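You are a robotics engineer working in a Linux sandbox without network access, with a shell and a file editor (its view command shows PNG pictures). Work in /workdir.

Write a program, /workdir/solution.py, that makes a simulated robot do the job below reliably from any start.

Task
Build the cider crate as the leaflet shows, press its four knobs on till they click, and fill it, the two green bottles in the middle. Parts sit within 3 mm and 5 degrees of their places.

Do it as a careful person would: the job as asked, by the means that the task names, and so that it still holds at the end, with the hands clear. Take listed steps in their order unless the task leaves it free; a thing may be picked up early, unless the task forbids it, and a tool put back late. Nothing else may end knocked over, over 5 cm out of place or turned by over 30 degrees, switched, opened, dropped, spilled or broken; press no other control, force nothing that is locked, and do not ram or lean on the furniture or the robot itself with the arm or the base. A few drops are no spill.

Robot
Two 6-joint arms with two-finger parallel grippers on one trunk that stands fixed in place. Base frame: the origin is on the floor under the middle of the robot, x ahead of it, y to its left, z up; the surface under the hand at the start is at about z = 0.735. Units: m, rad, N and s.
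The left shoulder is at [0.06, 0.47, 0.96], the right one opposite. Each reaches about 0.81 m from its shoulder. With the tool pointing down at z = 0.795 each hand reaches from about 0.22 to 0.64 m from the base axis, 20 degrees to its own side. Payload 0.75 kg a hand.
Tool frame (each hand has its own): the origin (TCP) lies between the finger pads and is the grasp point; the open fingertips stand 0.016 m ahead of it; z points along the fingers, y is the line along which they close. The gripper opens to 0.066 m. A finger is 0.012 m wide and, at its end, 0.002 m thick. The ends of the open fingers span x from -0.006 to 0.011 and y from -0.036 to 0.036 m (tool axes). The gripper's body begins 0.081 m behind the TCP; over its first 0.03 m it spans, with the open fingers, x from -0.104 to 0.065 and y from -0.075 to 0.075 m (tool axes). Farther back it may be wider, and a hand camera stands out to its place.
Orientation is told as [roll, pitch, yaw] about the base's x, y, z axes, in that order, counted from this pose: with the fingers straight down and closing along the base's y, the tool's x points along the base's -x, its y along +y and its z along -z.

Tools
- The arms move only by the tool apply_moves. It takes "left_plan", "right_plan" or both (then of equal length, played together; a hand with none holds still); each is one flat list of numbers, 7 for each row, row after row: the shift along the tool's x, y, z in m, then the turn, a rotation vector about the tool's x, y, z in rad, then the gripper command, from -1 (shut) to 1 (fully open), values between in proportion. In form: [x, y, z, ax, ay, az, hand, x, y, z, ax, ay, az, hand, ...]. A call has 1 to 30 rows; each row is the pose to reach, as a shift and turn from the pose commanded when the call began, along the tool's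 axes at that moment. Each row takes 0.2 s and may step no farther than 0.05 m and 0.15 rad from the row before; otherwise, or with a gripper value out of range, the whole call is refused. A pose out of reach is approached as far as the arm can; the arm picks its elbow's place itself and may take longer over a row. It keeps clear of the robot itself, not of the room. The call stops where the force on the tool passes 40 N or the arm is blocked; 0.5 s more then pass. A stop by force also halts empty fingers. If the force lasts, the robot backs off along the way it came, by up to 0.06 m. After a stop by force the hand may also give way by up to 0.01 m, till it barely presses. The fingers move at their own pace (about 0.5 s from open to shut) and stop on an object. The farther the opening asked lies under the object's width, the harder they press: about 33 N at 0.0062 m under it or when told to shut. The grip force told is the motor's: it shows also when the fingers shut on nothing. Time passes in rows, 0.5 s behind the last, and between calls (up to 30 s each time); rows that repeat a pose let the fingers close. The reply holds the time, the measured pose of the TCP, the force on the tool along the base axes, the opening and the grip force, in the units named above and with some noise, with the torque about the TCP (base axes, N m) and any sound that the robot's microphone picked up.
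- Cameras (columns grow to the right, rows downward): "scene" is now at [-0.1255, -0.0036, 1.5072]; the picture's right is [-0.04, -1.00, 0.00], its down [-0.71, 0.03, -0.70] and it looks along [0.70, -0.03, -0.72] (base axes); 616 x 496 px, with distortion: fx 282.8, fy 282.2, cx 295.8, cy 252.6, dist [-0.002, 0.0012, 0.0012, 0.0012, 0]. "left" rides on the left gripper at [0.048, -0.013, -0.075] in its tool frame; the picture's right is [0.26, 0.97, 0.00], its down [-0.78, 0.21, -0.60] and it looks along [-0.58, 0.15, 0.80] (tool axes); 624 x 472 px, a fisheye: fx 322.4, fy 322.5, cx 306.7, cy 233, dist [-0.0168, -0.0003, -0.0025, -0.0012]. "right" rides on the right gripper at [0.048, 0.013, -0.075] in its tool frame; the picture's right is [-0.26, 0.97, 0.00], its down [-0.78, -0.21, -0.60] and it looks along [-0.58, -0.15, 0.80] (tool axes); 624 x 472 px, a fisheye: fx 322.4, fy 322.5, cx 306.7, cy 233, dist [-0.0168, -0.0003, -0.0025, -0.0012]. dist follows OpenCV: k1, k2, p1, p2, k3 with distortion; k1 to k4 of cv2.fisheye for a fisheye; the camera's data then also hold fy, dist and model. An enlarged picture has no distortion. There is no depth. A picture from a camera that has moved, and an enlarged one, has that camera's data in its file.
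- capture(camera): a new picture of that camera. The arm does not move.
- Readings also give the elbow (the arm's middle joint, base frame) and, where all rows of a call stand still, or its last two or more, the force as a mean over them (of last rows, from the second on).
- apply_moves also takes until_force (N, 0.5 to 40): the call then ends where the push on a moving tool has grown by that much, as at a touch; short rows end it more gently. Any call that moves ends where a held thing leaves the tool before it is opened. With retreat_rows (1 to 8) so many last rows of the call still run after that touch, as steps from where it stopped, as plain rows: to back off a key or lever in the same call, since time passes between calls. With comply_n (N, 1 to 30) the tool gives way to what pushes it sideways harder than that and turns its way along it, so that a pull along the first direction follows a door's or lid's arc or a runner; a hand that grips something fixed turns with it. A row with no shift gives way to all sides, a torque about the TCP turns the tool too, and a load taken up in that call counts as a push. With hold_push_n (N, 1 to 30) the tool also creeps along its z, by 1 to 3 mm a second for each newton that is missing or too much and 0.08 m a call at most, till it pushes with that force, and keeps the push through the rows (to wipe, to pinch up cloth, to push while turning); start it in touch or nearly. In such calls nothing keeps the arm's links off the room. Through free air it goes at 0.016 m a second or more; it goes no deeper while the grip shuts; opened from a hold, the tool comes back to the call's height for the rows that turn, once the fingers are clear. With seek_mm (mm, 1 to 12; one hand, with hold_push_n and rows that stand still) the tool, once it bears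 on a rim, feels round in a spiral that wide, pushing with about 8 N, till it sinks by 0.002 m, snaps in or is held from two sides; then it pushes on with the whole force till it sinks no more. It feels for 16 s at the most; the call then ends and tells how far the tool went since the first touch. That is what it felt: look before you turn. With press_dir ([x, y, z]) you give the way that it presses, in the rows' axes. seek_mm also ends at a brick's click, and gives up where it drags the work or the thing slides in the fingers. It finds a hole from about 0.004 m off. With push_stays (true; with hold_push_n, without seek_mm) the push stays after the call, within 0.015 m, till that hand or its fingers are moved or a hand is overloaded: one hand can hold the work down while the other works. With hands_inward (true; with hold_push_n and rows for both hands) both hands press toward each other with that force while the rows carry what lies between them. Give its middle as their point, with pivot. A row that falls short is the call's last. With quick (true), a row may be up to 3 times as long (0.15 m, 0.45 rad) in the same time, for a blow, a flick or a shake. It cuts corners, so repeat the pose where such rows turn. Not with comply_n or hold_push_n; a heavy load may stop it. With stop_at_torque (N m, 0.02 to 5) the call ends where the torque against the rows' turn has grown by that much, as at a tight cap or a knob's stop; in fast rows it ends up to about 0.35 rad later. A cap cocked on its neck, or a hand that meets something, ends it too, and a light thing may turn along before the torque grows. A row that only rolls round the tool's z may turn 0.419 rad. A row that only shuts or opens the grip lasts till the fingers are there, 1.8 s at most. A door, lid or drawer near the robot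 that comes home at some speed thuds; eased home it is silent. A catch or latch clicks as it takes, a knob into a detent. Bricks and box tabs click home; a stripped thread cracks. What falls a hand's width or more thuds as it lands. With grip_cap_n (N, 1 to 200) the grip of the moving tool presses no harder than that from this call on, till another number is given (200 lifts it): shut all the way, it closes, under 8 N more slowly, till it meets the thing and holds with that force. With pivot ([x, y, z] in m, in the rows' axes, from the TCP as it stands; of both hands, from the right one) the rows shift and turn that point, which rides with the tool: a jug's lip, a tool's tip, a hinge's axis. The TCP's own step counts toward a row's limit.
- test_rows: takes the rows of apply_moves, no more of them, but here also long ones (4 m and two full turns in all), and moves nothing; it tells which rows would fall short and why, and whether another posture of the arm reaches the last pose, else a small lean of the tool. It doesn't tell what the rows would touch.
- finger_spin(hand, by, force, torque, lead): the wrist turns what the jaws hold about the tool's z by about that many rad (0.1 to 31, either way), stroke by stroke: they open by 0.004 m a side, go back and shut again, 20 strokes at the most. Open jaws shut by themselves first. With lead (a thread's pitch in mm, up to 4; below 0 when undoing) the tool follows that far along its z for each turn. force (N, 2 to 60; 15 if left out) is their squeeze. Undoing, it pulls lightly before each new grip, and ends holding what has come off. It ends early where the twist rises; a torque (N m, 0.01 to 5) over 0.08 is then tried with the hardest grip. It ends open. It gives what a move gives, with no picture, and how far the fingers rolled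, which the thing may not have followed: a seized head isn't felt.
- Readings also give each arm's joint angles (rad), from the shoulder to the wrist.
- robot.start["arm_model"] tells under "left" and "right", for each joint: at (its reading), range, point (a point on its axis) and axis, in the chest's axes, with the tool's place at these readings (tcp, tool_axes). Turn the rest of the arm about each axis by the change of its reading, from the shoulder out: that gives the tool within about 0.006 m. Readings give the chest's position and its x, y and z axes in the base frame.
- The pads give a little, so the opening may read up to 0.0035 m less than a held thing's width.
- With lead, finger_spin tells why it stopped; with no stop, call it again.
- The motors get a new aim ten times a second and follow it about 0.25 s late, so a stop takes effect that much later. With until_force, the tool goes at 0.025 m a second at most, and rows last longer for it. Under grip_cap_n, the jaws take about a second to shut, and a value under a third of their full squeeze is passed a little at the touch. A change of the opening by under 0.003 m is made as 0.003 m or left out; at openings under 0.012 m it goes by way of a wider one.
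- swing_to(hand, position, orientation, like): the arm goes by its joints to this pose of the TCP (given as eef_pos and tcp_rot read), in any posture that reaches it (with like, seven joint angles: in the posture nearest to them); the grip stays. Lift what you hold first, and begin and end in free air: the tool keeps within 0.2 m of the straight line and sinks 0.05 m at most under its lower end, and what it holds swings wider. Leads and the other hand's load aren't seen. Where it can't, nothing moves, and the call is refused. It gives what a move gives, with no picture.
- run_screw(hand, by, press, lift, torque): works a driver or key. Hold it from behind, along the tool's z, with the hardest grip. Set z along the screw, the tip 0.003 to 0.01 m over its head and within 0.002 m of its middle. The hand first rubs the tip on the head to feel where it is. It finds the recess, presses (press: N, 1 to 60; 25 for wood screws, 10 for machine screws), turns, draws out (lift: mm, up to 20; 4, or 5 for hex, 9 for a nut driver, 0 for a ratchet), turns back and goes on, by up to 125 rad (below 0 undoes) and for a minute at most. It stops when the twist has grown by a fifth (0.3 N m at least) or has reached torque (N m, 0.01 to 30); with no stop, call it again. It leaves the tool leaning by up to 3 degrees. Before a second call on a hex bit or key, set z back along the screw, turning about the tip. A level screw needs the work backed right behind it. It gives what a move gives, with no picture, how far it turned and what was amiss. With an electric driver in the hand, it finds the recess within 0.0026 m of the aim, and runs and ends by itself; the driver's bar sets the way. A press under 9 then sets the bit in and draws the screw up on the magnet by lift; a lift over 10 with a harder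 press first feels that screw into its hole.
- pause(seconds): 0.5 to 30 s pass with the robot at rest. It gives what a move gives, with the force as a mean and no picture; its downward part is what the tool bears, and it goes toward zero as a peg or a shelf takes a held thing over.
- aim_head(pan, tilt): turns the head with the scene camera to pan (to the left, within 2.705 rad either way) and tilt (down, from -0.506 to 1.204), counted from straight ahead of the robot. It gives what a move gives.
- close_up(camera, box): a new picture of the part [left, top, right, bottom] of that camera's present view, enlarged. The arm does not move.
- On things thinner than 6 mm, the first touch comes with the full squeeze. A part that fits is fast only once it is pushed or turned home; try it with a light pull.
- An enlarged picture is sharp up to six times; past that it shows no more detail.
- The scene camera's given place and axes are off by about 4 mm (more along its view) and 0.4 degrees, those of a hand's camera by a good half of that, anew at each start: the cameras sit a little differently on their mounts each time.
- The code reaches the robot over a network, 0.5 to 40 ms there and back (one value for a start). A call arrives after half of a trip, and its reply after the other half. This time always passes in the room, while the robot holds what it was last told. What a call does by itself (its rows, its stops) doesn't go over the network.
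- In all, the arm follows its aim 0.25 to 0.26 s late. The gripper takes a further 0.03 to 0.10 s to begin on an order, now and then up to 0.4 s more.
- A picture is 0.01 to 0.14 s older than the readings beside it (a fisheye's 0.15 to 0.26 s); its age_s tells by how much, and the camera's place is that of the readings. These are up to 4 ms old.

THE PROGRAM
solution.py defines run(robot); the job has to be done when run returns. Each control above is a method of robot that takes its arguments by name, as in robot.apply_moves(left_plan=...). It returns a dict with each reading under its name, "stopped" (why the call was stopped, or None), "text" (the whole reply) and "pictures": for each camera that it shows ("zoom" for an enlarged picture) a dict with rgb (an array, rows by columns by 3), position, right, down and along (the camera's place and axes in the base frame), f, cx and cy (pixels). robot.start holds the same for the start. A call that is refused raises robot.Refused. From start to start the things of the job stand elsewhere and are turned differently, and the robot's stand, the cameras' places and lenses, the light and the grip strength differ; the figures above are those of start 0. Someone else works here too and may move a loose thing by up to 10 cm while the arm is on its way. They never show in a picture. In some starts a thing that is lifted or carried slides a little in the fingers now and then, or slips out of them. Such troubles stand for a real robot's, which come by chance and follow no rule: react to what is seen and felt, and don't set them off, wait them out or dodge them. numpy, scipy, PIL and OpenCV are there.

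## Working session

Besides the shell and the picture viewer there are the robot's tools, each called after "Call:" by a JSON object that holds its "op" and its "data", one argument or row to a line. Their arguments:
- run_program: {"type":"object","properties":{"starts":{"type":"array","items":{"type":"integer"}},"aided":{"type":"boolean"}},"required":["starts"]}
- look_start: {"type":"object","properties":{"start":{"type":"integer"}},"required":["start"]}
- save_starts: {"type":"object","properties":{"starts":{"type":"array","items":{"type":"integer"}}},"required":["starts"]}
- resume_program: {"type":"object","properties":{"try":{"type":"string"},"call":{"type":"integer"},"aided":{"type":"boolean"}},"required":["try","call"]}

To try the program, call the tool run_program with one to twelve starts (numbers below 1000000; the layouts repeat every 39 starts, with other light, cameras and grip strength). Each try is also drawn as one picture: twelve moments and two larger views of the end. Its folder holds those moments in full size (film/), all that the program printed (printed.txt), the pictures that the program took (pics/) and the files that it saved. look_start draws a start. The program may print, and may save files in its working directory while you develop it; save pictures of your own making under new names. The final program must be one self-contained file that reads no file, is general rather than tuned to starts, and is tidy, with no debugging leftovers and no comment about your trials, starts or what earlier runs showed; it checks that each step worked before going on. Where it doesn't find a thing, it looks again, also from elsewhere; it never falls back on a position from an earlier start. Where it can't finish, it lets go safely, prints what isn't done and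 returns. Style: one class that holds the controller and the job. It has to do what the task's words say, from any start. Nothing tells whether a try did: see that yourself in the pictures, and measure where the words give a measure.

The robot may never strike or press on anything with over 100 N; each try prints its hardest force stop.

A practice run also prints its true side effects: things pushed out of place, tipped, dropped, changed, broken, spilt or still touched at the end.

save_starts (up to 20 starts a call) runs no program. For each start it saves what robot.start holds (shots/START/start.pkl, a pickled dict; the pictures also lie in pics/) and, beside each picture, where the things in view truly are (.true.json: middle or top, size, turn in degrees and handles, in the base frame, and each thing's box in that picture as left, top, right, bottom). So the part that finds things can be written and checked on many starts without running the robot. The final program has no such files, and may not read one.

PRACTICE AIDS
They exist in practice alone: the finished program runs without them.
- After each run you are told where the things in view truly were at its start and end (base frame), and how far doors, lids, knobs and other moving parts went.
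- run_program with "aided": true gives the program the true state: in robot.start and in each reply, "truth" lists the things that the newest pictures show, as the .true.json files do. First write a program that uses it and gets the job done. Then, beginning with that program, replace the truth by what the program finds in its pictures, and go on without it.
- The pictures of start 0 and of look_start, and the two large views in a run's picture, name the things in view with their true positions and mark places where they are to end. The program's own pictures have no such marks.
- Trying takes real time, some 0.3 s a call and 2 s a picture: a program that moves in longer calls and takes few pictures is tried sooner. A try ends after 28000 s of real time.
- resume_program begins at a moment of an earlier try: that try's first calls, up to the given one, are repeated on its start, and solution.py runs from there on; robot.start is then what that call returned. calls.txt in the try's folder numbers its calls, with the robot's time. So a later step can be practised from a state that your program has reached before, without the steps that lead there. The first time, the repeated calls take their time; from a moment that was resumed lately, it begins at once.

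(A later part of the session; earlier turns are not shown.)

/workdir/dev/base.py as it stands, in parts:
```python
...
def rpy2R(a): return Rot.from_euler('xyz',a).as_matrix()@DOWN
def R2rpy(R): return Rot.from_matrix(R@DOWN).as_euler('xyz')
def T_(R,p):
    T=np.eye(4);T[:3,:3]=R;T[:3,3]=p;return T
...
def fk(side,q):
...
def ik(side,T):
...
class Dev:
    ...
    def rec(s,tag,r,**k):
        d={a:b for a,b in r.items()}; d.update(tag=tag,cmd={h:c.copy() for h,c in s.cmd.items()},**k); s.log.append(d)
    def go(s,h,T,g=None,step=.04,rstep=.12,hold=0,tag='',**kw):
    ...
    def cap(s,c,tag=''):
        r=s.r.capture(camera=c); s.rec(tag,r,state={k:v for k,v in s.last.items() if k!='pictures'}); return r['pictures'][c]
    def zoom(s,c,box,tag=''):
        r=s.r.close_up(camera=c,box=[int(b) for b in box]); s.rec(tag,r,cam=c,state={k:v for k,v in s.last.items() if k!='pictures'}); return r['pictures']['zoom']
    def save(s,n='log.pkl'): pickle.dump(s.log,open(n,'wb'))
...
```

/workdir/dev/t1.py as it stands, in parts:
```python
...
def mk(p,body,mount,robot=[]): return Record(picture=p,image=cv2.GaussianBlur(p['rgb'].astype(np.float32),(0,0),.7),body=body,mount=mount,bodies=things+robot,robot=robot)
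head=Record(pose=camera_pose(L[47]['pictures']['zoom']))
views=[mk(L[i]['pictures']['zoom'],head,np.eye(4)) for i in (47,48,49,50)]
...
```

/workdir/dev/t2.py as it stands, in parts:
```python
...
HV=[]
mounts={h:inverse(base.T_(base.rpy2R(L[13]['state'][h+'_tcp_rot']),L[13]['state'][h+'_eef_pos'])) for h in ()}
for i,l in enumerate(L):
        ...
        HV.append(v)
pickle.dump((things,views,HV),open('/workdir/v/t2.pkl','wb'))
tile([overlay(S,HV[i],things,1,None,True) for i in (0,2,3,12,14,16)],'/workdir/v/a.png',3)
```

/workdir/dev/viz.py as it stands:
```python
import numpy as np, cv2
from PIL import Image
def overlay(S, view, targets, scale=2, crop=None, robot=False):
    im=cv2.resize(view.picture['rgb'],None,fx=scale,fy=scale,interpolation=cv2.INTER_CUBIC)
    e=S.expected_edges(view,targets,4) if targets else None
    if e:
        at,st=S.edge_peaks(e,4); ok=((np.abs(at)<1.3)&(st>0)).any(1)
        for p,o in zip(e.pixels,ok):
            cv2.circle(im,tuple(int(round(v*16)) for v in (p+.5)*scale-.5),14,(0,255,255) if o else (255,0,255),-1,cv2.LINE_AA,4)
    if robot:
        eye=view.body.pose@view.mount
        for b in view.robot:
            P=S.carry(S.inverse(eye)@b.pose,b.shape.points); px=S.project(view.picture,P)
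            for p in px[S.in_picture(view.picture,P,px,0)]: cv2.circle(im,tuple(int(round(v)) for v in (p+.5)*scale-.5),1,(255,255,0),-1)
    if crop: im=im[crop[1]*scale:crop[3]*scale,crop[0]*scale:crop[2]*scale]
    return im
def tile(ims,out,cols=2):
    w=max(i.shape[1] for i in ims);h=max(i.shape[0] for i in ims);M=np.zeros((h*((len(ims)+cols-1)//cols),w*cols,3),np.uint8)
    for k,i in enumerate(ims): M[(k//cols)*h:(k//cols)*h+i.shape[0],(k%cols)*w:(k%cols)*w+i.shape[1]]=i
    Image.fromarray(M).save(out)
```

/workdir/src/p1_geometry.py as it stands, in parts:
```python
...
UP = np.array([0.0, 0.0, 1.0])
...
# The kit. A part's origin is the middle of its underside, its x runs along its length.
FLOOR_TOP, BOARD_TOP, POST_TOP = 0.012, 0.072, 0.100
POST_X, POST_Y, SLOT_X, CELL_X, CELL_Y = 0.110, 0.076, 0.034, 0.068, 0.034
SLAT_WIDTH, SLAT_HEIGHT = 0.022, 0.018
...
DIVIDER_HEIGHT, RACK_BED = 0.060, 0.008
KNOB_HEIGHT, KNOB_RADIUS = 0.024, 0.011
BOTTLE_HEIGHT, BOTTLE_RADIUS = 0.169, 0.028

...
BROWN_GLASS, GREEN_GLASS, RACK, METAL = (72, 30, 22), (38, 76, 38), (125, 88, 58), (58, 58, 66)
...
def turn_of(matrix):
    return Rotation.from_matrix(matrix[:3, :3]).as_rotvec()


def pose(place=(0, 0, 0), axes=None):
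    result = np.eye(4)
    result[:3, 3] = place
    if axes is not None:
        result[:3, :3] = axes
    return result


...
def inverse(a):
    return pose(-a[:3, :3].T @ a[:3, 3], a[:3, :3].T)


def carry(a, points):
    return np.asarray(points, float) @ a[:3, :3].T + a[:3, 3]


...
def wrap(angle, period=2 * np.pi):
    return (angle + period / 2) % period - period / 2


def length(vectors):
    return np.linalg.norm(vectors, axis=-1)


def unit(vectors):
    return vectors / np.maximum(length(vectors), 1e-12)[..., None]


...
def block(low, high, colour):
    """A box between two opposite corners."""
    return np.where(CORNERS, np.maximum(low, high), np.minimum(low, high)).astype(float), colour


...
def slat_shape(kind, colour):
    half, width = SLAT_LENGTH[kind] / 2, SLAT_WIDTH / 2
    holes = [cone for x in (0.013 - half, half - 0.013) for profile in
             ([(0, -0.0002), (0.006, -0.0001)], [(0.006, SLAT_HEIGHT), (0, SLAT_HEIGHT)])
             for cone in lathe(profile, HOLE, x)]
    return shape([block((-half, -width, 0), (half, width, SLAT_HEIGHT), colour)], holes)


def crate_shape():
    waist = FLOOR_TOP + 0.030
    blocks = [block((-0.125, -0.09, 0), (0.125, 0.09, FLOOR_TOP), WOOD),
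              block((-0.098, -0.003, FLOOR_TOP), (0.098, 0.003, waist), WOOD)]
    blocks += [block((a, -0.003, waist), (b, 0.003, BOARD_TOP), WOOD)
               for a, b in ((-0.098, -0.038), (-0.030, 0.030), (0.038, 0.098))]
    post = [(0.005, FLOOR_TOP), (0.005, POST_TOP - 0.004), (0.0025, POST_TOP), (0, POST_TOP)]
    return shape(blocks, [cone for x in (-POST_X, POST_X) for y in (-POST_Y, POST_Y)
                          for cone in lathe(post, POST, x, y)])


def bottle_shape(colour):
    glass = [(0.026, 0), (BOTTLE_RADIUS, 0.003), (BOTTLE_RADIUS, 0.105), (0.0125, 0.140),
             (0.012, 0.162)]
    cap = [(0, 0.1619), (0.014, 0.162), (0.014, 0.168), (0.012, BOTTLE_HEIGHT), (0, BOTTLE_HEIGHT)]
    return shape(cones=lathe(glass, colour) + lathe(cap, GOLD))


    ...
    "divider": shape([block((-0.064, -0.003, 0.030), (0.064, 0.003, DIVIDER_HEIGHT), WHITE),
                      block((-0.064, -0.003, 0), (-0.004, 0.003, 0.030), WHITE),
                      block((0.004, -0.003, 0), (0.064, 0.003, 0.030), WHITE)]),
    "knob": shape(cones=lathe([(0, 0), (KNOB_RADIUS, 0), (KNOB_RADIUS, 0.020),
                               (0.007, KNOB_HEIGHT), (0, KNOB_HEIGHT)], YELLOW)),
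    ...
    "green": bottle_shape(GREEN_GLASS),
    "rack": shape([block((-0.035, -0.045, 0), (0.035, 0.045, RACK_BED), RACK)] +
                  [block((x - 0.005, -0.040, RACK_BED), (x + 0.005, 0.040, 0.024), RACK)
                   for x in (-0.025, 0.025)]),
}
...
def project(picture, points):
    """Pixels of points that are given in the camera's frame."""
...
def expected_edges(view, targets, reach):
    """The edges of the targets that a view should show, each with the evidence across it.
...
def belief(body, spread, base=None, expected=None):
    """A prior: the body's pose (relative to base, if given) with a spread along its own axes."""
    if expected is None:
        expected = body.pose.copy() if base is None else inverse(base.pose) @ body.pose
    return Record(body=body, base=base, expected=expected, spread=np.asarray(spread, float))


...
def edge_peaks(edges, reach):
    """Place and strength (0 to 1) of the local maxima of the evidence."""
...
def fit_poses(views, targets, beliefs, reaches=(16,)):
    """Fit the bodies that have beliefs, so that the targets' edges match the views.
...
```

View /workdir/v/a.png

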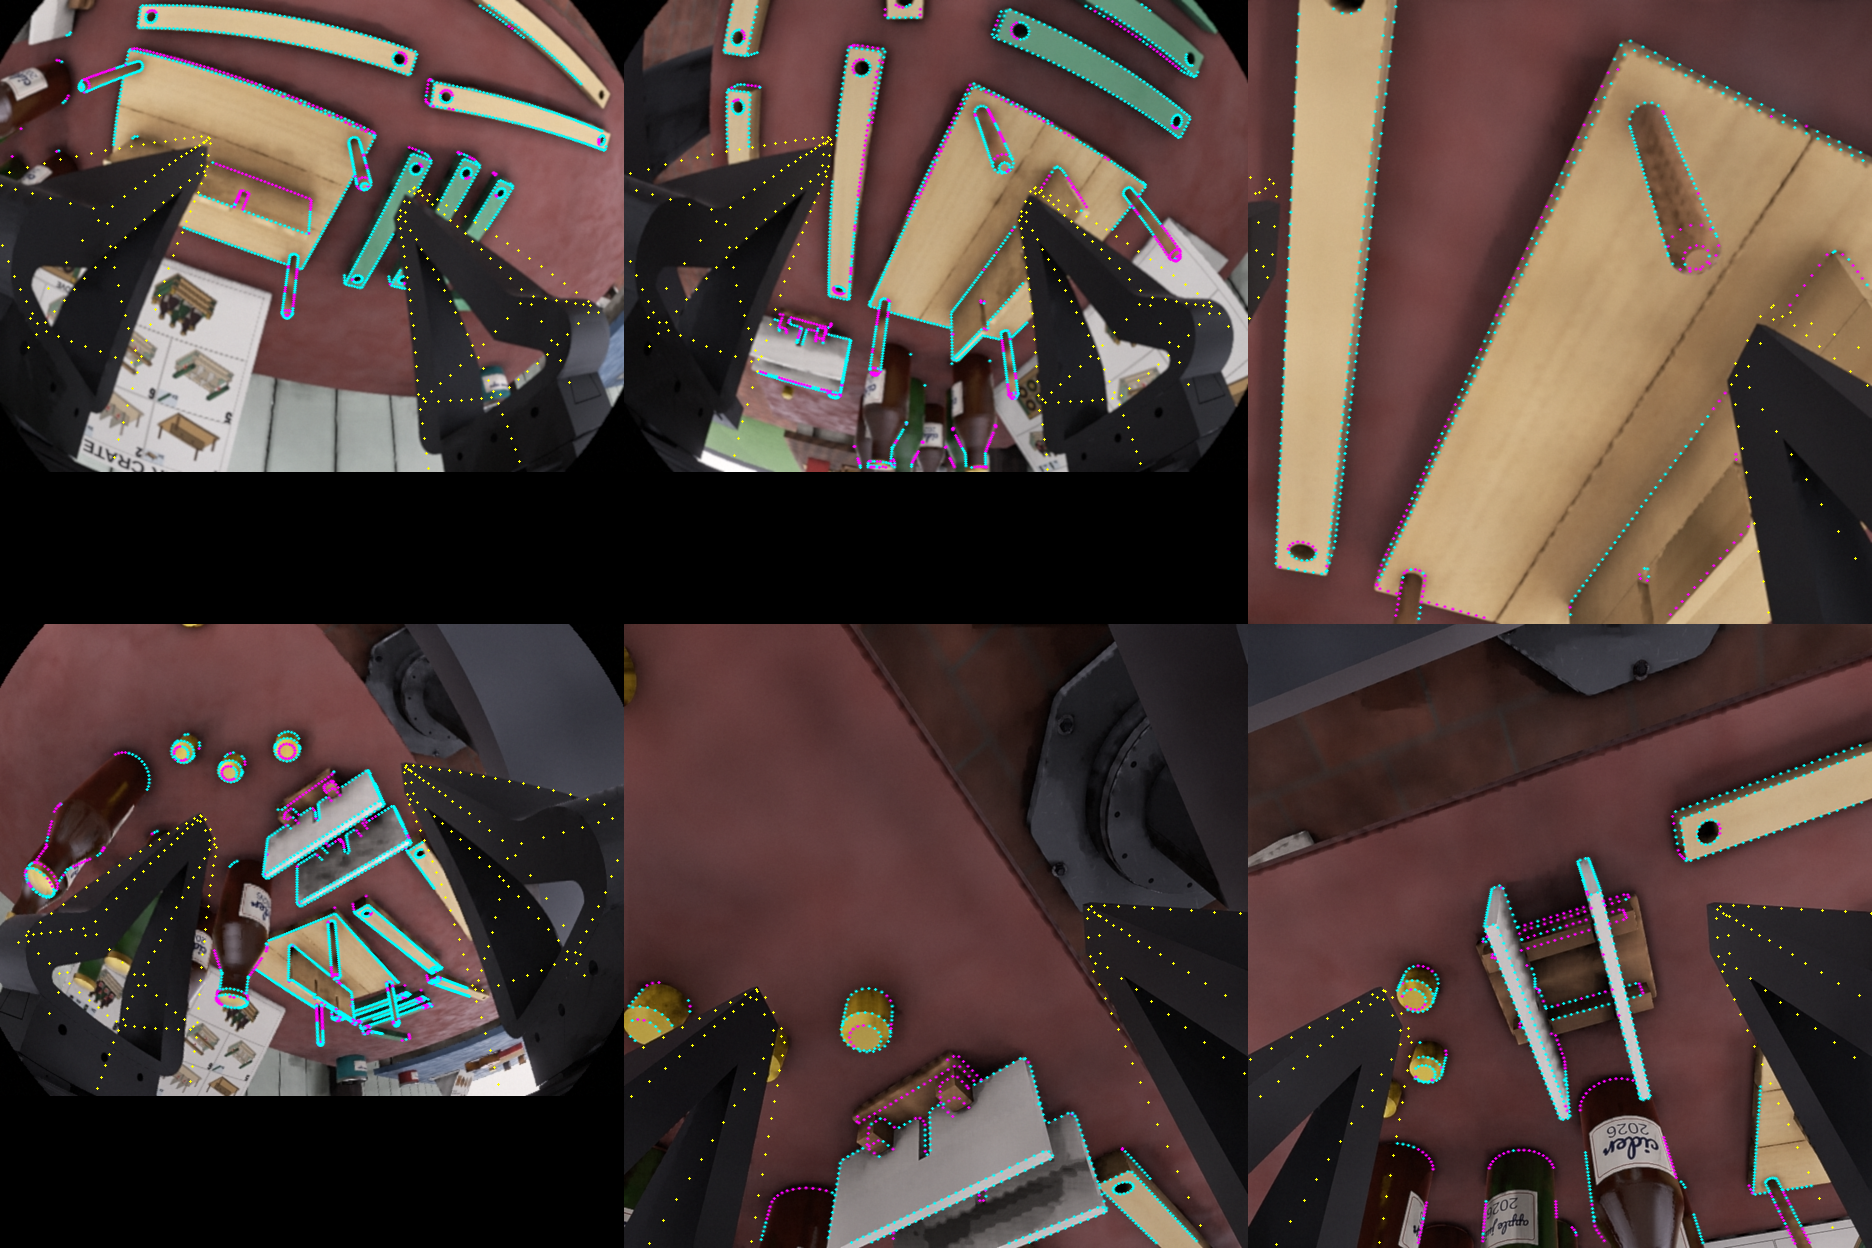

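```bash
cd /workdir/dev; cat > t3.py <<'EOF'
from t1 import *
things,views,HV=pickle.load(open('/workdir/v/t2.pkl','rb'))
head=views[0].body
allv=views+HV
def bundle(n=1):
  for _ in range(n):
    r=fit_poses(allv,[t for t in things if t.kind!='rack'],[belief(head,[.004,.004,.006,.007,.007,.007])]+[belief(v.body,[.005]*3+[.02]*3) for v in HV]+[belief(b,[.001,.001,1e-5,1e-5,1e-5,.01]) for b in things if t.kind!='rack'],())
  return r
t=things[0]
r=bundle(2); print(r.found.sum(1)/r.expected.sum(1))
def score(kinds,vs):
    tg=[b for b in things if b.kind in kinds]; s=0
    for v in vs:
        e=expected_edges(v,tg,2)
        if e: s+=np.sqrt(np.maximum(e.evidence[:,2],0)).sum()/1
    return s
def residuals(kind,vs,groups):
    tg=[b for b in things if b.kind in kind]; out={}
    for v in vs:
        e=expected_edges(v,tg,6)
        if not e: continue
        at,st=edge_peaks(e,6); w=st*np.exp(-.5*(at/3)**2); k=w.argmax(1); i=np.arange(len(k)); ok=w[i,k]>.2; off=at[i,k]
        eye=v.body.pose@v.mount
        for name,(sel,dirf) in groups.items():
            for j in np.flatnonzero(ok&sel(e.local)):
                T=inverse(eye)@tg[e.owner[j]].pose; P=e.local[j]
                g=(project(v.picture,carry(T,P+1e-4*dirf(P)))-project(v.picture,carry(T,P)))@e.normals[j]/1e-4
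                if abs(g)>500: out.setdefault(name,[]).append(off[j]/g*1e3)
    for k,a in out.items(): print(kind,k,len(a),'median mm %.2f iqr %.2f'%(np.median(a),np.subtract(*np.percentile(a,[75,25]))))
zs=lambda a,b:(lambda P:(P[:,2]>a)&(P[:,2]<b))
rad=lambda P:unit(P*[1,1,0]); up=lambda P:UP
Z=[v for v in allv if 'dist' not in v.picture]; F=[v for v in allv if 'dist' in v.picture]
for name,vs in (('zoom',Z),('fish',F)):
    print(name)
    residuals(('brown','green'),vs,{'body':(zs(.02,.1),rad),'sh1':(zs(.106,.115),rad),'sh2':(zs(.13,.139),rad),'neck':(zs(.142,.16),rad),'cap':(zs(.1615,.1685),rad),'capz':(zs(.1615,.163),up)})
    residuals(('knob',),vs,{'side':(zs(.003,.019),rad),'rim':(zs(.0195,.0205),up),'rimr':(zs(.0195,.0205),rad),'top':(zs(.023,.025),up),'topr':(zs(.023,.025),rad)})
    hc=lambda P:np.sign(P[...,:1])*[.11,0,0]
    residuals(('long',),vs,{'hole':(lambda P:np.abs(length((P-hc(P))[:,:2])-.006)<1e-4,lambda P:rad(P-hc(P))),'width':(lambda P:(np.abs(P[:,1])>.0109)&(P[:,2]>.0179),lambda P:np.array([0,np.sign(P[1]),0])),'len':(lambda P:(np.abs(P[:,0])>.1229)&(P[:,2]>.0179),lambda P:np.array([np.sign(P[0]),0,0])),'bottom':(zs(-1,.0001),up)})
    pc=lambda P:np.sign(P)*[.11,.076,0]
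    residuals(('crate',),vs,{'post':(lambda P:(np.abs(P[:,1])>.06)&(P[:,2]>.02)&(P[:,2]<.094),lambda P:rad(P-pc(P))),'postx':(lambda P:(np.abs(P[:,1])>.06)&(P[:,2]>.02)&(P[:,2]<.094),lambda P:np.sign(P)*[1,0,0]),'posty':(lambda P:(np.abs(P[:,1])>.06)&(P[:,2]>.02)&(P[:,2]<.094),lambda P:np.sign(P)*[0,1,0]),'tip':(zs(.0995,.101),up),'tipr':(zs(.0995,.101),lambda P:rad(P-pc(P))),'board':(zs(.0719,.0721),up),'floor':(lambda P:(np.abs(P[:,2]-.012)<1e-4)&((np.abs(P[:,1])>.089)|(np.abs(P[:,0])>.124)),up),'slot':(lambda P:(np.abs(np.abs(P[:,0])-.034)<.0041)&(P[:,2]>.044)&(P[:,2]<.068),lambda P:np.array([np.sign(P[0]-np.sign(P[0])*.034),0,0]))})
    residuals(('divider',),vs,{'slot':(lambda P:(np.abs(P[:,0])<.0041)&(P[:,2]>.004)&(P[:,2]<.028),lambda P:np.array([np.sign(P[0]),0,0])),'top':(zs(.0599,1),up)})
k=0
for i,l in enumerate(L):
    if l.get('pictures') and 'view' in l['tag']:
        h='right' if l['tag'][0]=='r' else 'left'; st=l['state']; hand=HV[k].body;k+=1
        T=base.T_(base.rpy2R(st[h+'_tcp_rot']),st[h+'_eef_pos'])
        print(l['tag'],list(l['pictures'])[0],'dp',(hand.pose[:3,3]-T[:3,3])*1e3,'dr',np.degrees(turn_of(hand.pose@inverse(T))),'dq',np.degrees(wrap(base.ik(h,hand.pose)-base.ik(h,T))))
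pickle.dump((things,views,HV),open('/workdir/v/t3.pkl','wb'))
EOF
python3 t3.py
```

```text
[0.79 0.85 0.99 0.58 0.81 0.86 0.72 0.87 0.87 0.92 0.8  0.89 0.81 0.86 0.94 0.86 0.82 0.78 0.91 0.76 0.75 0.86 0.85]
zoom
('brown', 'green') body 228 median mm -0.47 iqr 0.90
('brown', 'green') sh1 25 median mm -2.81 iqr 0.83
('brown', 'green') sh2 16 median mm -1.52 iqr 1.32
('brown', 'green') neck 35 median mm -0.19 iqr 0.35
('brown', 'green') cap 197 median mm -0.09 iqr 0.80
('brown', 'green') capz 47 median mm -0.61 iqr 0.67
('knob',) side 59 median mm 0.00 iqr 0.14
('knob',) rim 104 median mm -0.31 iqr 0.32
('knob',) rimr 131 median mm 0.01 iqr 0.30
('knob',) top 77 median mm 0.01 iqr 1.35
('knob',) topr 95 median mm 0.19 iqr 0.81
('long',) hole 153 median mm -0.48 iqr 0.26
('long',) width 727 median mm -0.05 iqr 0.18
('long',) len 55 median mm 0.02 iqr 0.29
('long',) bottom 219 median mm 0.24 iqr 0.26
('crate',) post 335 median mm -0.02 iqr 0.13
('crate',) postx 329 median mm -0.01 iqr 0.16
('crate',) posty 115 median mm 0.05 iqr 0.20
('crate',) tip 53 median mm 0.03 iqr 0.95
('crate',) tipr 63 median mm -0.04 iqr 0.33
('crate',) board 72 median mm 1.00 iqr 0.48
('crate',) floor 359 median mm 0.29 iqr 1.05
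('crate',) slot 41 median mm -0.43 iqr 0.22
('divider',) slot 17 median mm -0.35 iqr 0.19
('divider',) top 210 median mm 0.09 iqr 0.33
fish
('brown', 'green') sh1 12 median mm -3.23 iqr 2.79
('brown', 'green') sh2 99 median mm -2.35 iqr 3.03
('brown', 'green') neck 158 median mm -0.20 iqr 1.23
('brown', 'green') cap 265 median mm -0.13 iqr 1.33
('brown', 'green') capz 162 median mm -0.68 iqr 1.58
('brown', 'green') body 41 median mm -1.10 iqr 1.69
('knob',) rimr 216 median mm 0.02 iqr 0.56
('knob',) topr 153 median mm 0.35 iqr 2.14
('knob',) side 76 median mm -0.16 iqr 1.13
('knob',) top 60 median mm -0.14 iqr 1.12
('knob',) rim 66 median mm -0.53 iqr 0.51
('long',) hole 817 median mm -1.05 iqr 0.50
('long',) width 3232 median mm 0.19 iqr 0.30
('long',) len 281 median mm 0.05 iqr 0.36
('long',) bottom 4 median mm 3.45 iqr 5.71
('crate',) post 1483 median mm -0.05 iqr 0.89
('crate',) postx 847 median mm 0.03 iqr 1.00
('crate',) posty 866 median mm 0.05 iqr 0.78
('crate',) tip 215 median mm -0.00 iqr 2.61
('crate',) tipr 205 median mm -0.03 iqr 1.08
('crate',) board 505 median mm 0.80 iqr 0.91
('crate',) floor 638 median mm 0.13 iqr 0.80
('crate',) slot 127 median mm -0.35 iqr 1.64
('divider',) slot 130 median mm -0.68 iqr 0.62
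('divider',) top 574 median mm 0.14 iqr 0.75
view0 left dp [-5.84 -3.6   0.06] dr [-2.75 -0.44  1.85] dq [ 0.15 -2.24  3.87  1.57 -3.93  1.79]
view1 left dp [-4.62 -2.6   0.49] dr [-2.82 -0.29  2.08] dq [-0.09 -2.    3.48  1.77 -3.72  1.54]
view2 left dp [-2.13 -2.09  0.38] dr [-2.67 -0.36  2.27] dq [-0.37 -1.43  2.38  1.88 -3.02  1.22]
view2 zoom dp [-2.33 -2.07  0.64] dr [-2.53 -0.27  2.24] dq [-0.34 -1.37  2.22  1.84 -2.75  1.24]
view3 left dp [-6.13 -3.71 -0.32] dr [-2.7  -0.11  2.07] dq [ 0.21 -1.86  3.47  1.58 -3.84  1.83]
view3 zoom dp [-5.8  -4.55 -0.45] dr [-2.69  0.07  2.15] dq [ 0.18 -1.58  2.98  1.72 -3.52  1.85]
view4 left dp [-3.9  -2.95  0.22] dr [-2.58 -0.45  2.53] dq [-0.09 -1.38  2.03  1.8  -2.77  1.55]
view5 left dp [-5.82 -4.04  0.43] dr [-2.86  0.31  1.84] dq [ 0.12 -1.52  2.18  1.8  -2.91  1.73]
view6 left dp [-0.81 -1.44  0.69] dr [-2.42 -0.95  2.48] dq [-0.5  -1.29  1.98  1.78 -2.72  1.23]
view7 left dp [ 0.24 -2.54  0.7 ] dr [-2.34 -0.87  2.34] dq [-0.43 -0.97  1.46  1.75 -2.41  1.19]
view8 left dp [-3.93 -3.34  0.57] dr [-2.47 -1.16  2.48] dq [-0.07 -1.54  2.13  2.05 -2.86  1.05]
view8 zoom dp [-3.4  -3.36  1.31] dr [-2.6  -0.75  2.6 ] dq [-0.31 -1.41  1.76  2.47 -2.32  0.67]
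rview0 right dp [-1.31  5.3   0.31] dr [ 2.48 -0.17 -1.84] dq [-0.38 -0.67  0.61  2.17 -1.4   0.64]
rview1 right dp [-0.51  5.06  0.67] dr [ 2.29 -0.15 -2.28] dq [-0.44 -0.55  0.43  2.53 -1.23  0.11]
rview1 zoom dp [-0.76  5.2   0.42] dr [ 2.1  -0.34 -2.34] dq [-0.14 -0.58  0.51  2.15 -1.36  0.74]
rview2 right dp [-1.31  5.06  1.54] dr [ 2.55  0.61 -1.85] dq [-0.49 -0.58  0.4   2.12 -1.55  0.57]
rview2 zoom dp [-1.26  5.02  1.46] dr [ 2.47  0.79 -1.89] dq [-0.56 -0.47  0.29  2.23 -1.37  0.49]
rview3 right dp [-0.39  5.07  2.86] dr [ 2.55  1.07 -1.58] dq [-0.57 -0.45  0.2   2.24 -1.42  0.6 ]
rview4 right dp [-2.29  4.48  1.71] dr [ 2.6   0.6  -1.38] dq [-0.33 -0.85  1.02  2.1  -1.86  0.88]
```

```bash
cd /workdir; python3 - <<'EOF'
import re
s=open('src/p1_geometry.py').read()
s=s.replace("0.012, 0.072, 0.100","0.012, 0.0728, 0.100")
s=s.replace("[(0, -0.0002), (0.006, -0.0001)], [(0.006, SLAT_HEIGHT), (0, SLAT_HEIGHT)]","[(0, -0.0002), (0.0055, -0.0001)], [(0.0055, SLAT_HEIGHT), (0, SLAT_HEIGHT)]")
s=s.replace("((-0.098, -0.038), (-0.030, 0.030), (0.038, 0.098))","((-0.098, -0.0376), (-0.0304, 0.0304), (0.0376, 0.098))").replace("waist = FLOOR_TOP + 0.030","waist = BOARD_TOP - 0.030")
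s=s.replace("(-0.004, 0.003, 0.030)","(-0.0036, 0.003, 0.030)").replace("block((0.004, -0.003, 0)","block((0.0036, -0.003, 0)")
s=s.replace("0.169, 0.028","0.169, 0.0276").replace("""(BOTTLE_RADIUS, 0.105), (0.0125, 0.140),
             (0.012, 0.162)]""","""(BOTTLE_RADIUS, 0.099), (0.012, 0.138),
             (0.0118, 0.1614)]""").replace("(0, 0.1619), (0.014, 0.162)","(0, 0.1613), (0.014, 0.1614)")
s=s.replace("(KNOB_RADIUS, 0.020)","(KNOB_RADIUS, 0.0197)")
s=s.replace("""block((-0.035, -0.045, 0), (0.035, 0.045, RACK_BED), RACK)] +
                  [block((x - 0.005, -0.040, RACK_BED), (x + 0.005, 0.040, 0.024), RACK)
                   for x in (-0.025, 0.025)]""","""block((-0.035, -0.048, 0), (0.035, 0.048, RACK_BED), RACK)] +
                  [block((x - 0.005, -0.043, RACK_BED), (x + 0.005, 0.043, 0.023), RACK)
                   for x in (-0.022, 0.022)]""")
open('src/p1_geometry.py','w').write(s)
EOF
cat > dev/e3.py <<'EOF'
def run(robot):
    d=Dev(robot); rng=np.random.default_rng(1)
    def swing(h,T,tag):
        d.last=robot.swing_to(hand=h,position=[float(v) for v in T[:3,3]],orientation=[float(v) for v in R2rpy(T[:3,:3])]); d.cmd[h]=T.copy(); d.rec(tag,d.last,hand=h)
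    swing('left',pose(.25,.55,1.05),'swing'); print(d.last['text'][:200]); swing('right',pose(.25,-.55,1.05),'swing')
    p=robot.start['pictures']['scene']
    def szoom(P,w,tag):
        v=np.array(P)-p['position']; u,v=p['cx']+p['f']*(v@p['right'])/(v@p['along']),p['cy']+p['f']*(v@p['down'])/(v@p['along']); w=w*p['f']/283
        return d.zoom('scene',[u-w/2,v-w*.4,u+w/2,v+w*.4],tag)
    szoom([.43,.3,.75],170,'scene'); szoom([.43,0,.75],170,'scene'); szoom([.43,-.3,.78],170,'scene')
    for h,s in (('left',1),('right',-1)):
        S=np.array([.06,.47*s])
        for k in range(14):
            while True:
                if h=='left': P=np.array([rng.uniform(.25,.55),rng.uniform(-.1,.4),rng.uniform(.9,1.0)])
                else: P=np.array([rng.uniform(.22,.45),rng.uniform(-.25,.12),rng.uniform(.97,1.03)])
                az=np.arctan2(*(P[:2]-S)[::-1]); lean=rng.choice([0,0,.3,.6]); yaw=az+rng.uniform(-1.5,1.5) if lean==0 or k%2 else az
                T=pose(*P,yaw=yaw,lean=lean,az=yaw); q=ik(h,T)
                if q is not None and q[2]>.6 and abs(q[3])<1.3 and q[4]>.3: break
            d.go(h,T,hold=1,tag='big'); d.cap(h,'view')
            q0=q.copy()
            for j in range(5):
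                q=q0+rng.normal(0,.012,6); d.go(h,fk(h,q),hold=int(rng.integers(0,3)),tag='small')
            if k%3==0: d.cap(h,'view')
            if k%4==0: d.last=robot.pause(seconds=3); d.rec('pause',d.last,hand=h)
        d.go(h,pose(.25,.55*s,1.05),tag='big')
    d.save()
EOF
cat dev/base.py dev/e3.py > solution.py
```

```text
(no output)
```

Call:
{"op": "run_program", "data": {
  "starts": [1,2,3]
}}

```text
start 1: the program ran to its end; ended at 238 s after 221 calls; force stops 0; side effects: none; picture: runs/006_start1/film.png
truly, at the start (base frame, m): crate floor middle [0.498, 0.023, 0.785], turned 96.0 degrees; short slat middle [0.529, 0.204, 0.744], turned -4.0 degrees; long slat middle [0.293, 0.274, 0.744], turned -88.0 degrees; short slat middle [0.517, 0.269, 0.744], turned 4.0 degrees; long slat middle [0.465, 0.449, 0.744], turned -9.0 degrees; short slat middle [0.52, 0.312, 0.744], turned 0.0 degrees; long slat middle [0.292, -0.007, 0.744], turned 101.0 degrees; short slat middle [0.66, 0.362, 0.744], turned 6.0 degrees; long slat middle [0.36, 0.041, 0.744], turned -93.0 degrees; cross divider middle [0.34, -0.18, 0.773], turned 0.0 degrees; cross divider middle [0.34, -0.23, 0.773], turned 0.0 degrees; stubby cider bottle middle [0.484, -0.182, 0.82], turned -87.0 degrees; stubby apple juice bottle middle [0.477, -0.29, 0.82], turned -100.0 degrees; stubby cider bottle middle [0.492, -0.38, 0.82], turned -96.0 degrees; stubby cider bottle middle [0.588, -0.185, 0.82], turned -53.0 degrees; stubby apple juice bottle middle [0.64, -0.301, 0.82], turned -129.0 degrees
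truly, at the end (base frame, m): crate floor middle [0.498, 0.023, 0.785], turned 96.0 degrees; short slat middle [0.529, 0.204, 0.744], turned -4.0 degrees; long slat middle [0.293, 0.274, 0.744], turned -88.0 degrees; short slat middle [0.517, 0.269, 0.744], turned 4.0 degrees; long slat middle [0.465, 0.449, 0.744], turned -9.0 degrees; short slat middle [0.52, 0.312, 0.744], turned 0.0 degrees; long slat middle [0.292, -0.007, 0.744], turned 101.0 degrees; short slat middle [0.66, 0.362, 0.744], turned 6.0 degrees; long slat middle [0.36, 0.041, 0.744], turned -93.0 degrees; cross divider middle [0.34, -0.18, 0.773], turned 0.0 degrees; cross divider middle [0.34, -0.23, 0.773], turned 0.0 degrees; stubby cider bottle middle [0.484, -0.182, 0.82], turned -87.0 degrees; stubby apple juice bottle middle [0.477, -0.29, 0.82], turned -100.0 degrees; stubby cider bottle middle [0.492, -0.38, 0.82], turned -96.0 degrees; stubby cider bottle middle [0.588, -0.185, 0.82], turned -53.0 degrees; stubby apple juice bottle middle [0.64, -0.301, 0.82], turned -129.0 degrees
time: 2.2
left_eef_pos: [0.2525, 0.5496, 1.0476]
left_tcp_rot: [-0.002, 0.007, -0.003]
left_contact_force: [6.7, 1.9, 3.3]
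left_torque: [0.05, -0.3, 0.04]
left_opening: 0.0659
left_gripper_force: 0.0

start 2: the program ran to its end; ended at 239 s after 221 calls; force stops 0; side effects: none; picture: runs/006_start2/film.png
truly, at the start (base frame, m): crate floor middle [0.491, -0.045, 0.785], turned -91.0 degrees; short slat middle [0.541, 0.12, 0.744], turned 2.0 degrees; long slat middle [0.288, 0.284, 0.744], turned -94.0 degrees; short slat middle [0.522, 0.198, 0.744], turned 4.0 degrees; long slat middle [0.365, 0.269, 0.744], turned -94.0 degrees; short slat middle [0.592, 0.27, 0.744], turned -5.0 degrees; long slat middle [0.304, -0.005, 0.744], turned -90.0 degrees; short slat middle [0.528, 0.358, 0.744], turned -25.0 degrees; long slat middle [0.348, -0.017, 0.744], turned -89.0 degrees; cross divider middle [0.34, -0.23, 0.773], turned 0.0 degrees; cross divider middle [0.34, -0.28, 0.773], turned 0.0 degrees; stubby cider bottle middle [0.497, -0.232, 0.82], turned -83.0 degrees; stubby apple juice bottle middle [0.485, -0.319, 0.82], turned 44.0 degrees; stubby cider bottle middle [0.374, -0.448, 0.82], turned -59.0 degrees; stubby cider bottle middle [0.597, -0.252, 0.82], turned 174.0 degrees; stubby apple juice bottle middle [0.57, -0.345, 0.82], turned -90.0 degrees
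truly, at the end (base frame, m): crate floor middle [0.491, -0.045, 0.785], turned -91.0 degrees; short slat middle [0.541, 0.12, 0.744], turned 2.0 degrees; long slat middle [0.288, 0.284, 0.744], turned -94.0 degrees; short slat middle [0.522, 0.198, 0.744], turned 4.0 degrees; long slat middle [0.365, 0.269, 0.744], turned -94.0 degrees; short slat middle [0.592, 0.27, 0.744], turned -5.0 degrees; long slat middle [0.304, -0.005, 0.744], turned -90.0 degrees; short slat middle [0.528, 0.358, 0.744], turned -25.0 degrees; long slat middle [0.348, -0.017, 0.744], turned -89.0 degrees; cross divider middle [0.34, -0.23, 0.773], turned 0.0 degrees; cross divider middle [0.34, -0.28, 0.773], turned 0.0 degrees; stubby cider bottle middle [0.497, -0.232, 0.82], turned -83.0 degrees; stubby apple juice bottle middle [0.485, -0.319, 0.82], turned 44.0 degrees; stubby cider bottle middle [0.374, -0.448, 0.82], turned -59.0 degrees; stubby cider bottle middle [0.597, -0.252, 0.82], turned 174.0 degrees; stubby apple juice bottle middle [0.57, -0.345, 0.82], turned -90.0 degrees
time: 2.4
left_eef_pos: [0.251, 0.5503, 1.0473]
left_tcp_rot: [-0.001, 0.016, 0.002]
left_contact_force: [6.2, 2.3, 4.6]
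left_torque: [-0.01, 0.34, 0.0]
left_opening: 0.0661
left_gripper_force: 0.0
le

start 3: the program ran to its end; ended at 239 s after 221 calls; force stops 0; side effects: none; picture: runs/006_start3/film.png
truly, at the start (base frame, m): crate floor middle [0.513, -0.001, 0.785], turned -89.0 degrees; short slat middle [0.552, 0.187, 0.744], turned -167.0 degrees; long slat middle [0.277, 0.298, 0.744], turned 86.0 degrees; short slat middle [0.513, 0.258, 0.744], turned -1.0 degrees; long slat middle [0.392, 0.437, 0.744], turned -86.0 degrees; short slat middle [0.541, 0.313, 0.744], turned -3.0 degrees; long slat middle [0.273, -0.009, 0.744], turned -80.0 degrees; short slat middle [0.573, 0.451, 0.744], turned -75.0 degrees; long slat middle [0.342, 0.009, 0.744], turned -86.0 degrees; cross divider middle [0.34, -0.18, 0.773], turned 0.0 degrees; cross divider middle [0.34, -0.23, 0.773], turned 0.0 degrees; stubby cider bottle middle [0.493, -0.189, 0.82], turned -104.0 degrees; stubby apple juice bottle middle [0.46, -0.28, 0.82], turned -118.0 degrees; stubby cider bottle middle [0.448, -0.373, 0.82], turned -153.0 degrees; stubby cider bottle middle [0.595, -0.205, 0.82], turned 40.0 degrees; stubby apple juice bottle middle [0.609, -0.295, 0.82], turned -165.0 degrees
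truly, at the end (base frame, m): crate floor middle [0.513, -0.001, 0.785], turned -89.0 degrees; short slat middle [0.552, 0.187, 0.744], turned -167.0 degrees; long slat middle [0.277, 0.298, 0.744], turned 86.0 degrees; short slat middle [0.513, 0.258, 0.744], turned -1.0 degrees; long slat middle [0.392, 0.437, 0.744], turned -86.0 degrees; short slat middle [0.541, 0.313, 0.744], turned -3.0 degrees; long slat middle [0.273, -0.009, 0.744], turned -80.0 degrees; short slat middle [0.573, 0.451, 0.744], turned -75.0 degrees; long slat middle [0.342, 0.009, 0.744], turned -86.0 degrees; cross divider middle [0.34, -0.18, 0.773], turned 0.0 degrees; cross divider middle [0.34, -0.23, 0.773], turned 0.0 degrees; stubby cider bottle middle [0.493, -0.189, 0.82], turned -104.0 degrees; stubby apple juice bottle middle [0.46, -0.28, 0.82], turned -118.0 degrees; stubby cider bottle middle [0.448, -0.373, 0.82], turned -153.0 degrees; stubby cider bottle middle [0.595, -0.205, 0.82], turned 40.0 degrees; stubby apple juice bottle middle [0.609, -0.295, 0.82], turned -165.0 degrees
time: 2.2
left_eef_pos: [0.2518, 0.5505, 1.0475]
left_tcp_rot: [0.0, 0.007, -0.002]
left_contact_force: [7.5, 2.1, 2.4]
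left_torque: [0.14, -0.27, 0.02]
left_opening: 0.066
left_gripper_force: 0.1
lef
```

```bash
ls /workdir/runs
```

```text
003_start0
004_start0
005_start0
006_start1
006_start2
006_start3
```

```bash
cd /workdir/dev; cat > t4.py <<'EOF'
import sys,pickle; from base import *
import cv2
from PIL import Image
np.set_printoptions(precision=1,suppress=True,linewidth=200)
from scipy.optimize import least_squares
canvas=np.full((6*200,6*300,3),255,np.uint8)
col=0
for s in (1,2,3):
    L=pickle.load(open(f'/workdir/runs/006_start{s}/log.pkl','rb'))
    for h in ('left','right'):
        D=[]
        for l in L:
            if l.get('hand')==h:
                M=T_(rpy2R(l[h+'_tcp_rot']),l[h+'_eef_pos']); D.append((l['tag'],ik(h,l['cmd'][h]),ik(h,M),np.array(l[h+'_joint angles'])[[0,1,3,4,5,6]]))
        qc=np.array([d[1] for d in D]);q=np.array([d[2] for d in D]);qj=np.array([d[3] for d in D]); tag=np.array([d[0] for d in D])
        print(s,h,'ik-joint reading mean',(q-qj).mean(0)*1e3,'sd',(q-qj).std(0)*1e3,'pause creep',np.abs((q[1:]-q[:-1])[tag[1:]=='pause']).mean(0)*1e3)
        for j in range(6):
            x=(qc[1:,j]-q[:-1,j])*1e3; y=(qc[1:,j]-q[1:,j])*1e3
            o=(col*300+150,j*200+100)
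            cv2.line(canvas,(o[0]-145,o[1]),(o[0]+145,o[1]),(200,200,200)); cv2.line(canvas,(o[0],o[1]-95),(o[0],o[1]+95),(200,200,200))
            for t in(-10,10): cv2.line(canvas,(o[0]-145,o[1]+int(t*3.5)),(o[0]+145,o[1]+int(t*3.5)),(230,230,230))
            for a,b,t in zip(x,y,tag[1:]): cv2.circle(canvas,(int(o[0]+np.clip(a*2.5,-140,140)),int(o[1]-np.clip(b*3.5,-95,95))),2,(255,0,0) if t=='big' else (0,0,255),-1)
        col+=1
Image.fromarray(canvas).save('/workdir/v/a.png')
EOF
python3 t4.py
```

```text
1 left ik-joint reading mean [ 0.  -1.6  1.9 -0.1 -0.8  0.7] sd [0.7 0.8 1.  1.3 1.2 1.5] pause creep [0.3 1.3 0.5 1.4 1.1 0.9]
1 right ik-joint reading mean [ 0.1 -1.8  2.2 -0.1 -0.8  0.7] sd [0.8 0.7 1.1 1.  1.1 1. ] pause creep [0.3 1.2 2.  0.4 1.  0.6]
2 left ik-joint reading mean [ 0.1 -1.7  2.1 -0.2 -1.   0.9] sd [0.7 0.8 1.  1.4 1.2 1.6] pause creep [0.3 1.3 2.2 0.5 1.6 0.9]
2 right ik-joint reading mean [-0.  -1.7  2.1 -0.1 -0.7  0.8] sd [0.6 0.7 1.1 0.9 1.1 0.9] pause creep [0.3 1.7 2.  0.1 1.  0.4]
3 left ik-joint reading mean [ 0.  -1.7  1.9  0.  -0.8  0.7] sd [0.8 0.7 1.1 1.3 1.2 1.4] pause creep [0.2 1.8 2.3 1.7 2.3 1.2]
3 right ik-joint reading mean [ 0.1 -1.9  2.3 -0.3 -1.1  1. ] sd [0.7 0.9 1.2 1.1 1.1 1.1] pause creep [0.1 1.2 2.3 0.1 1.3 0.1]
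```

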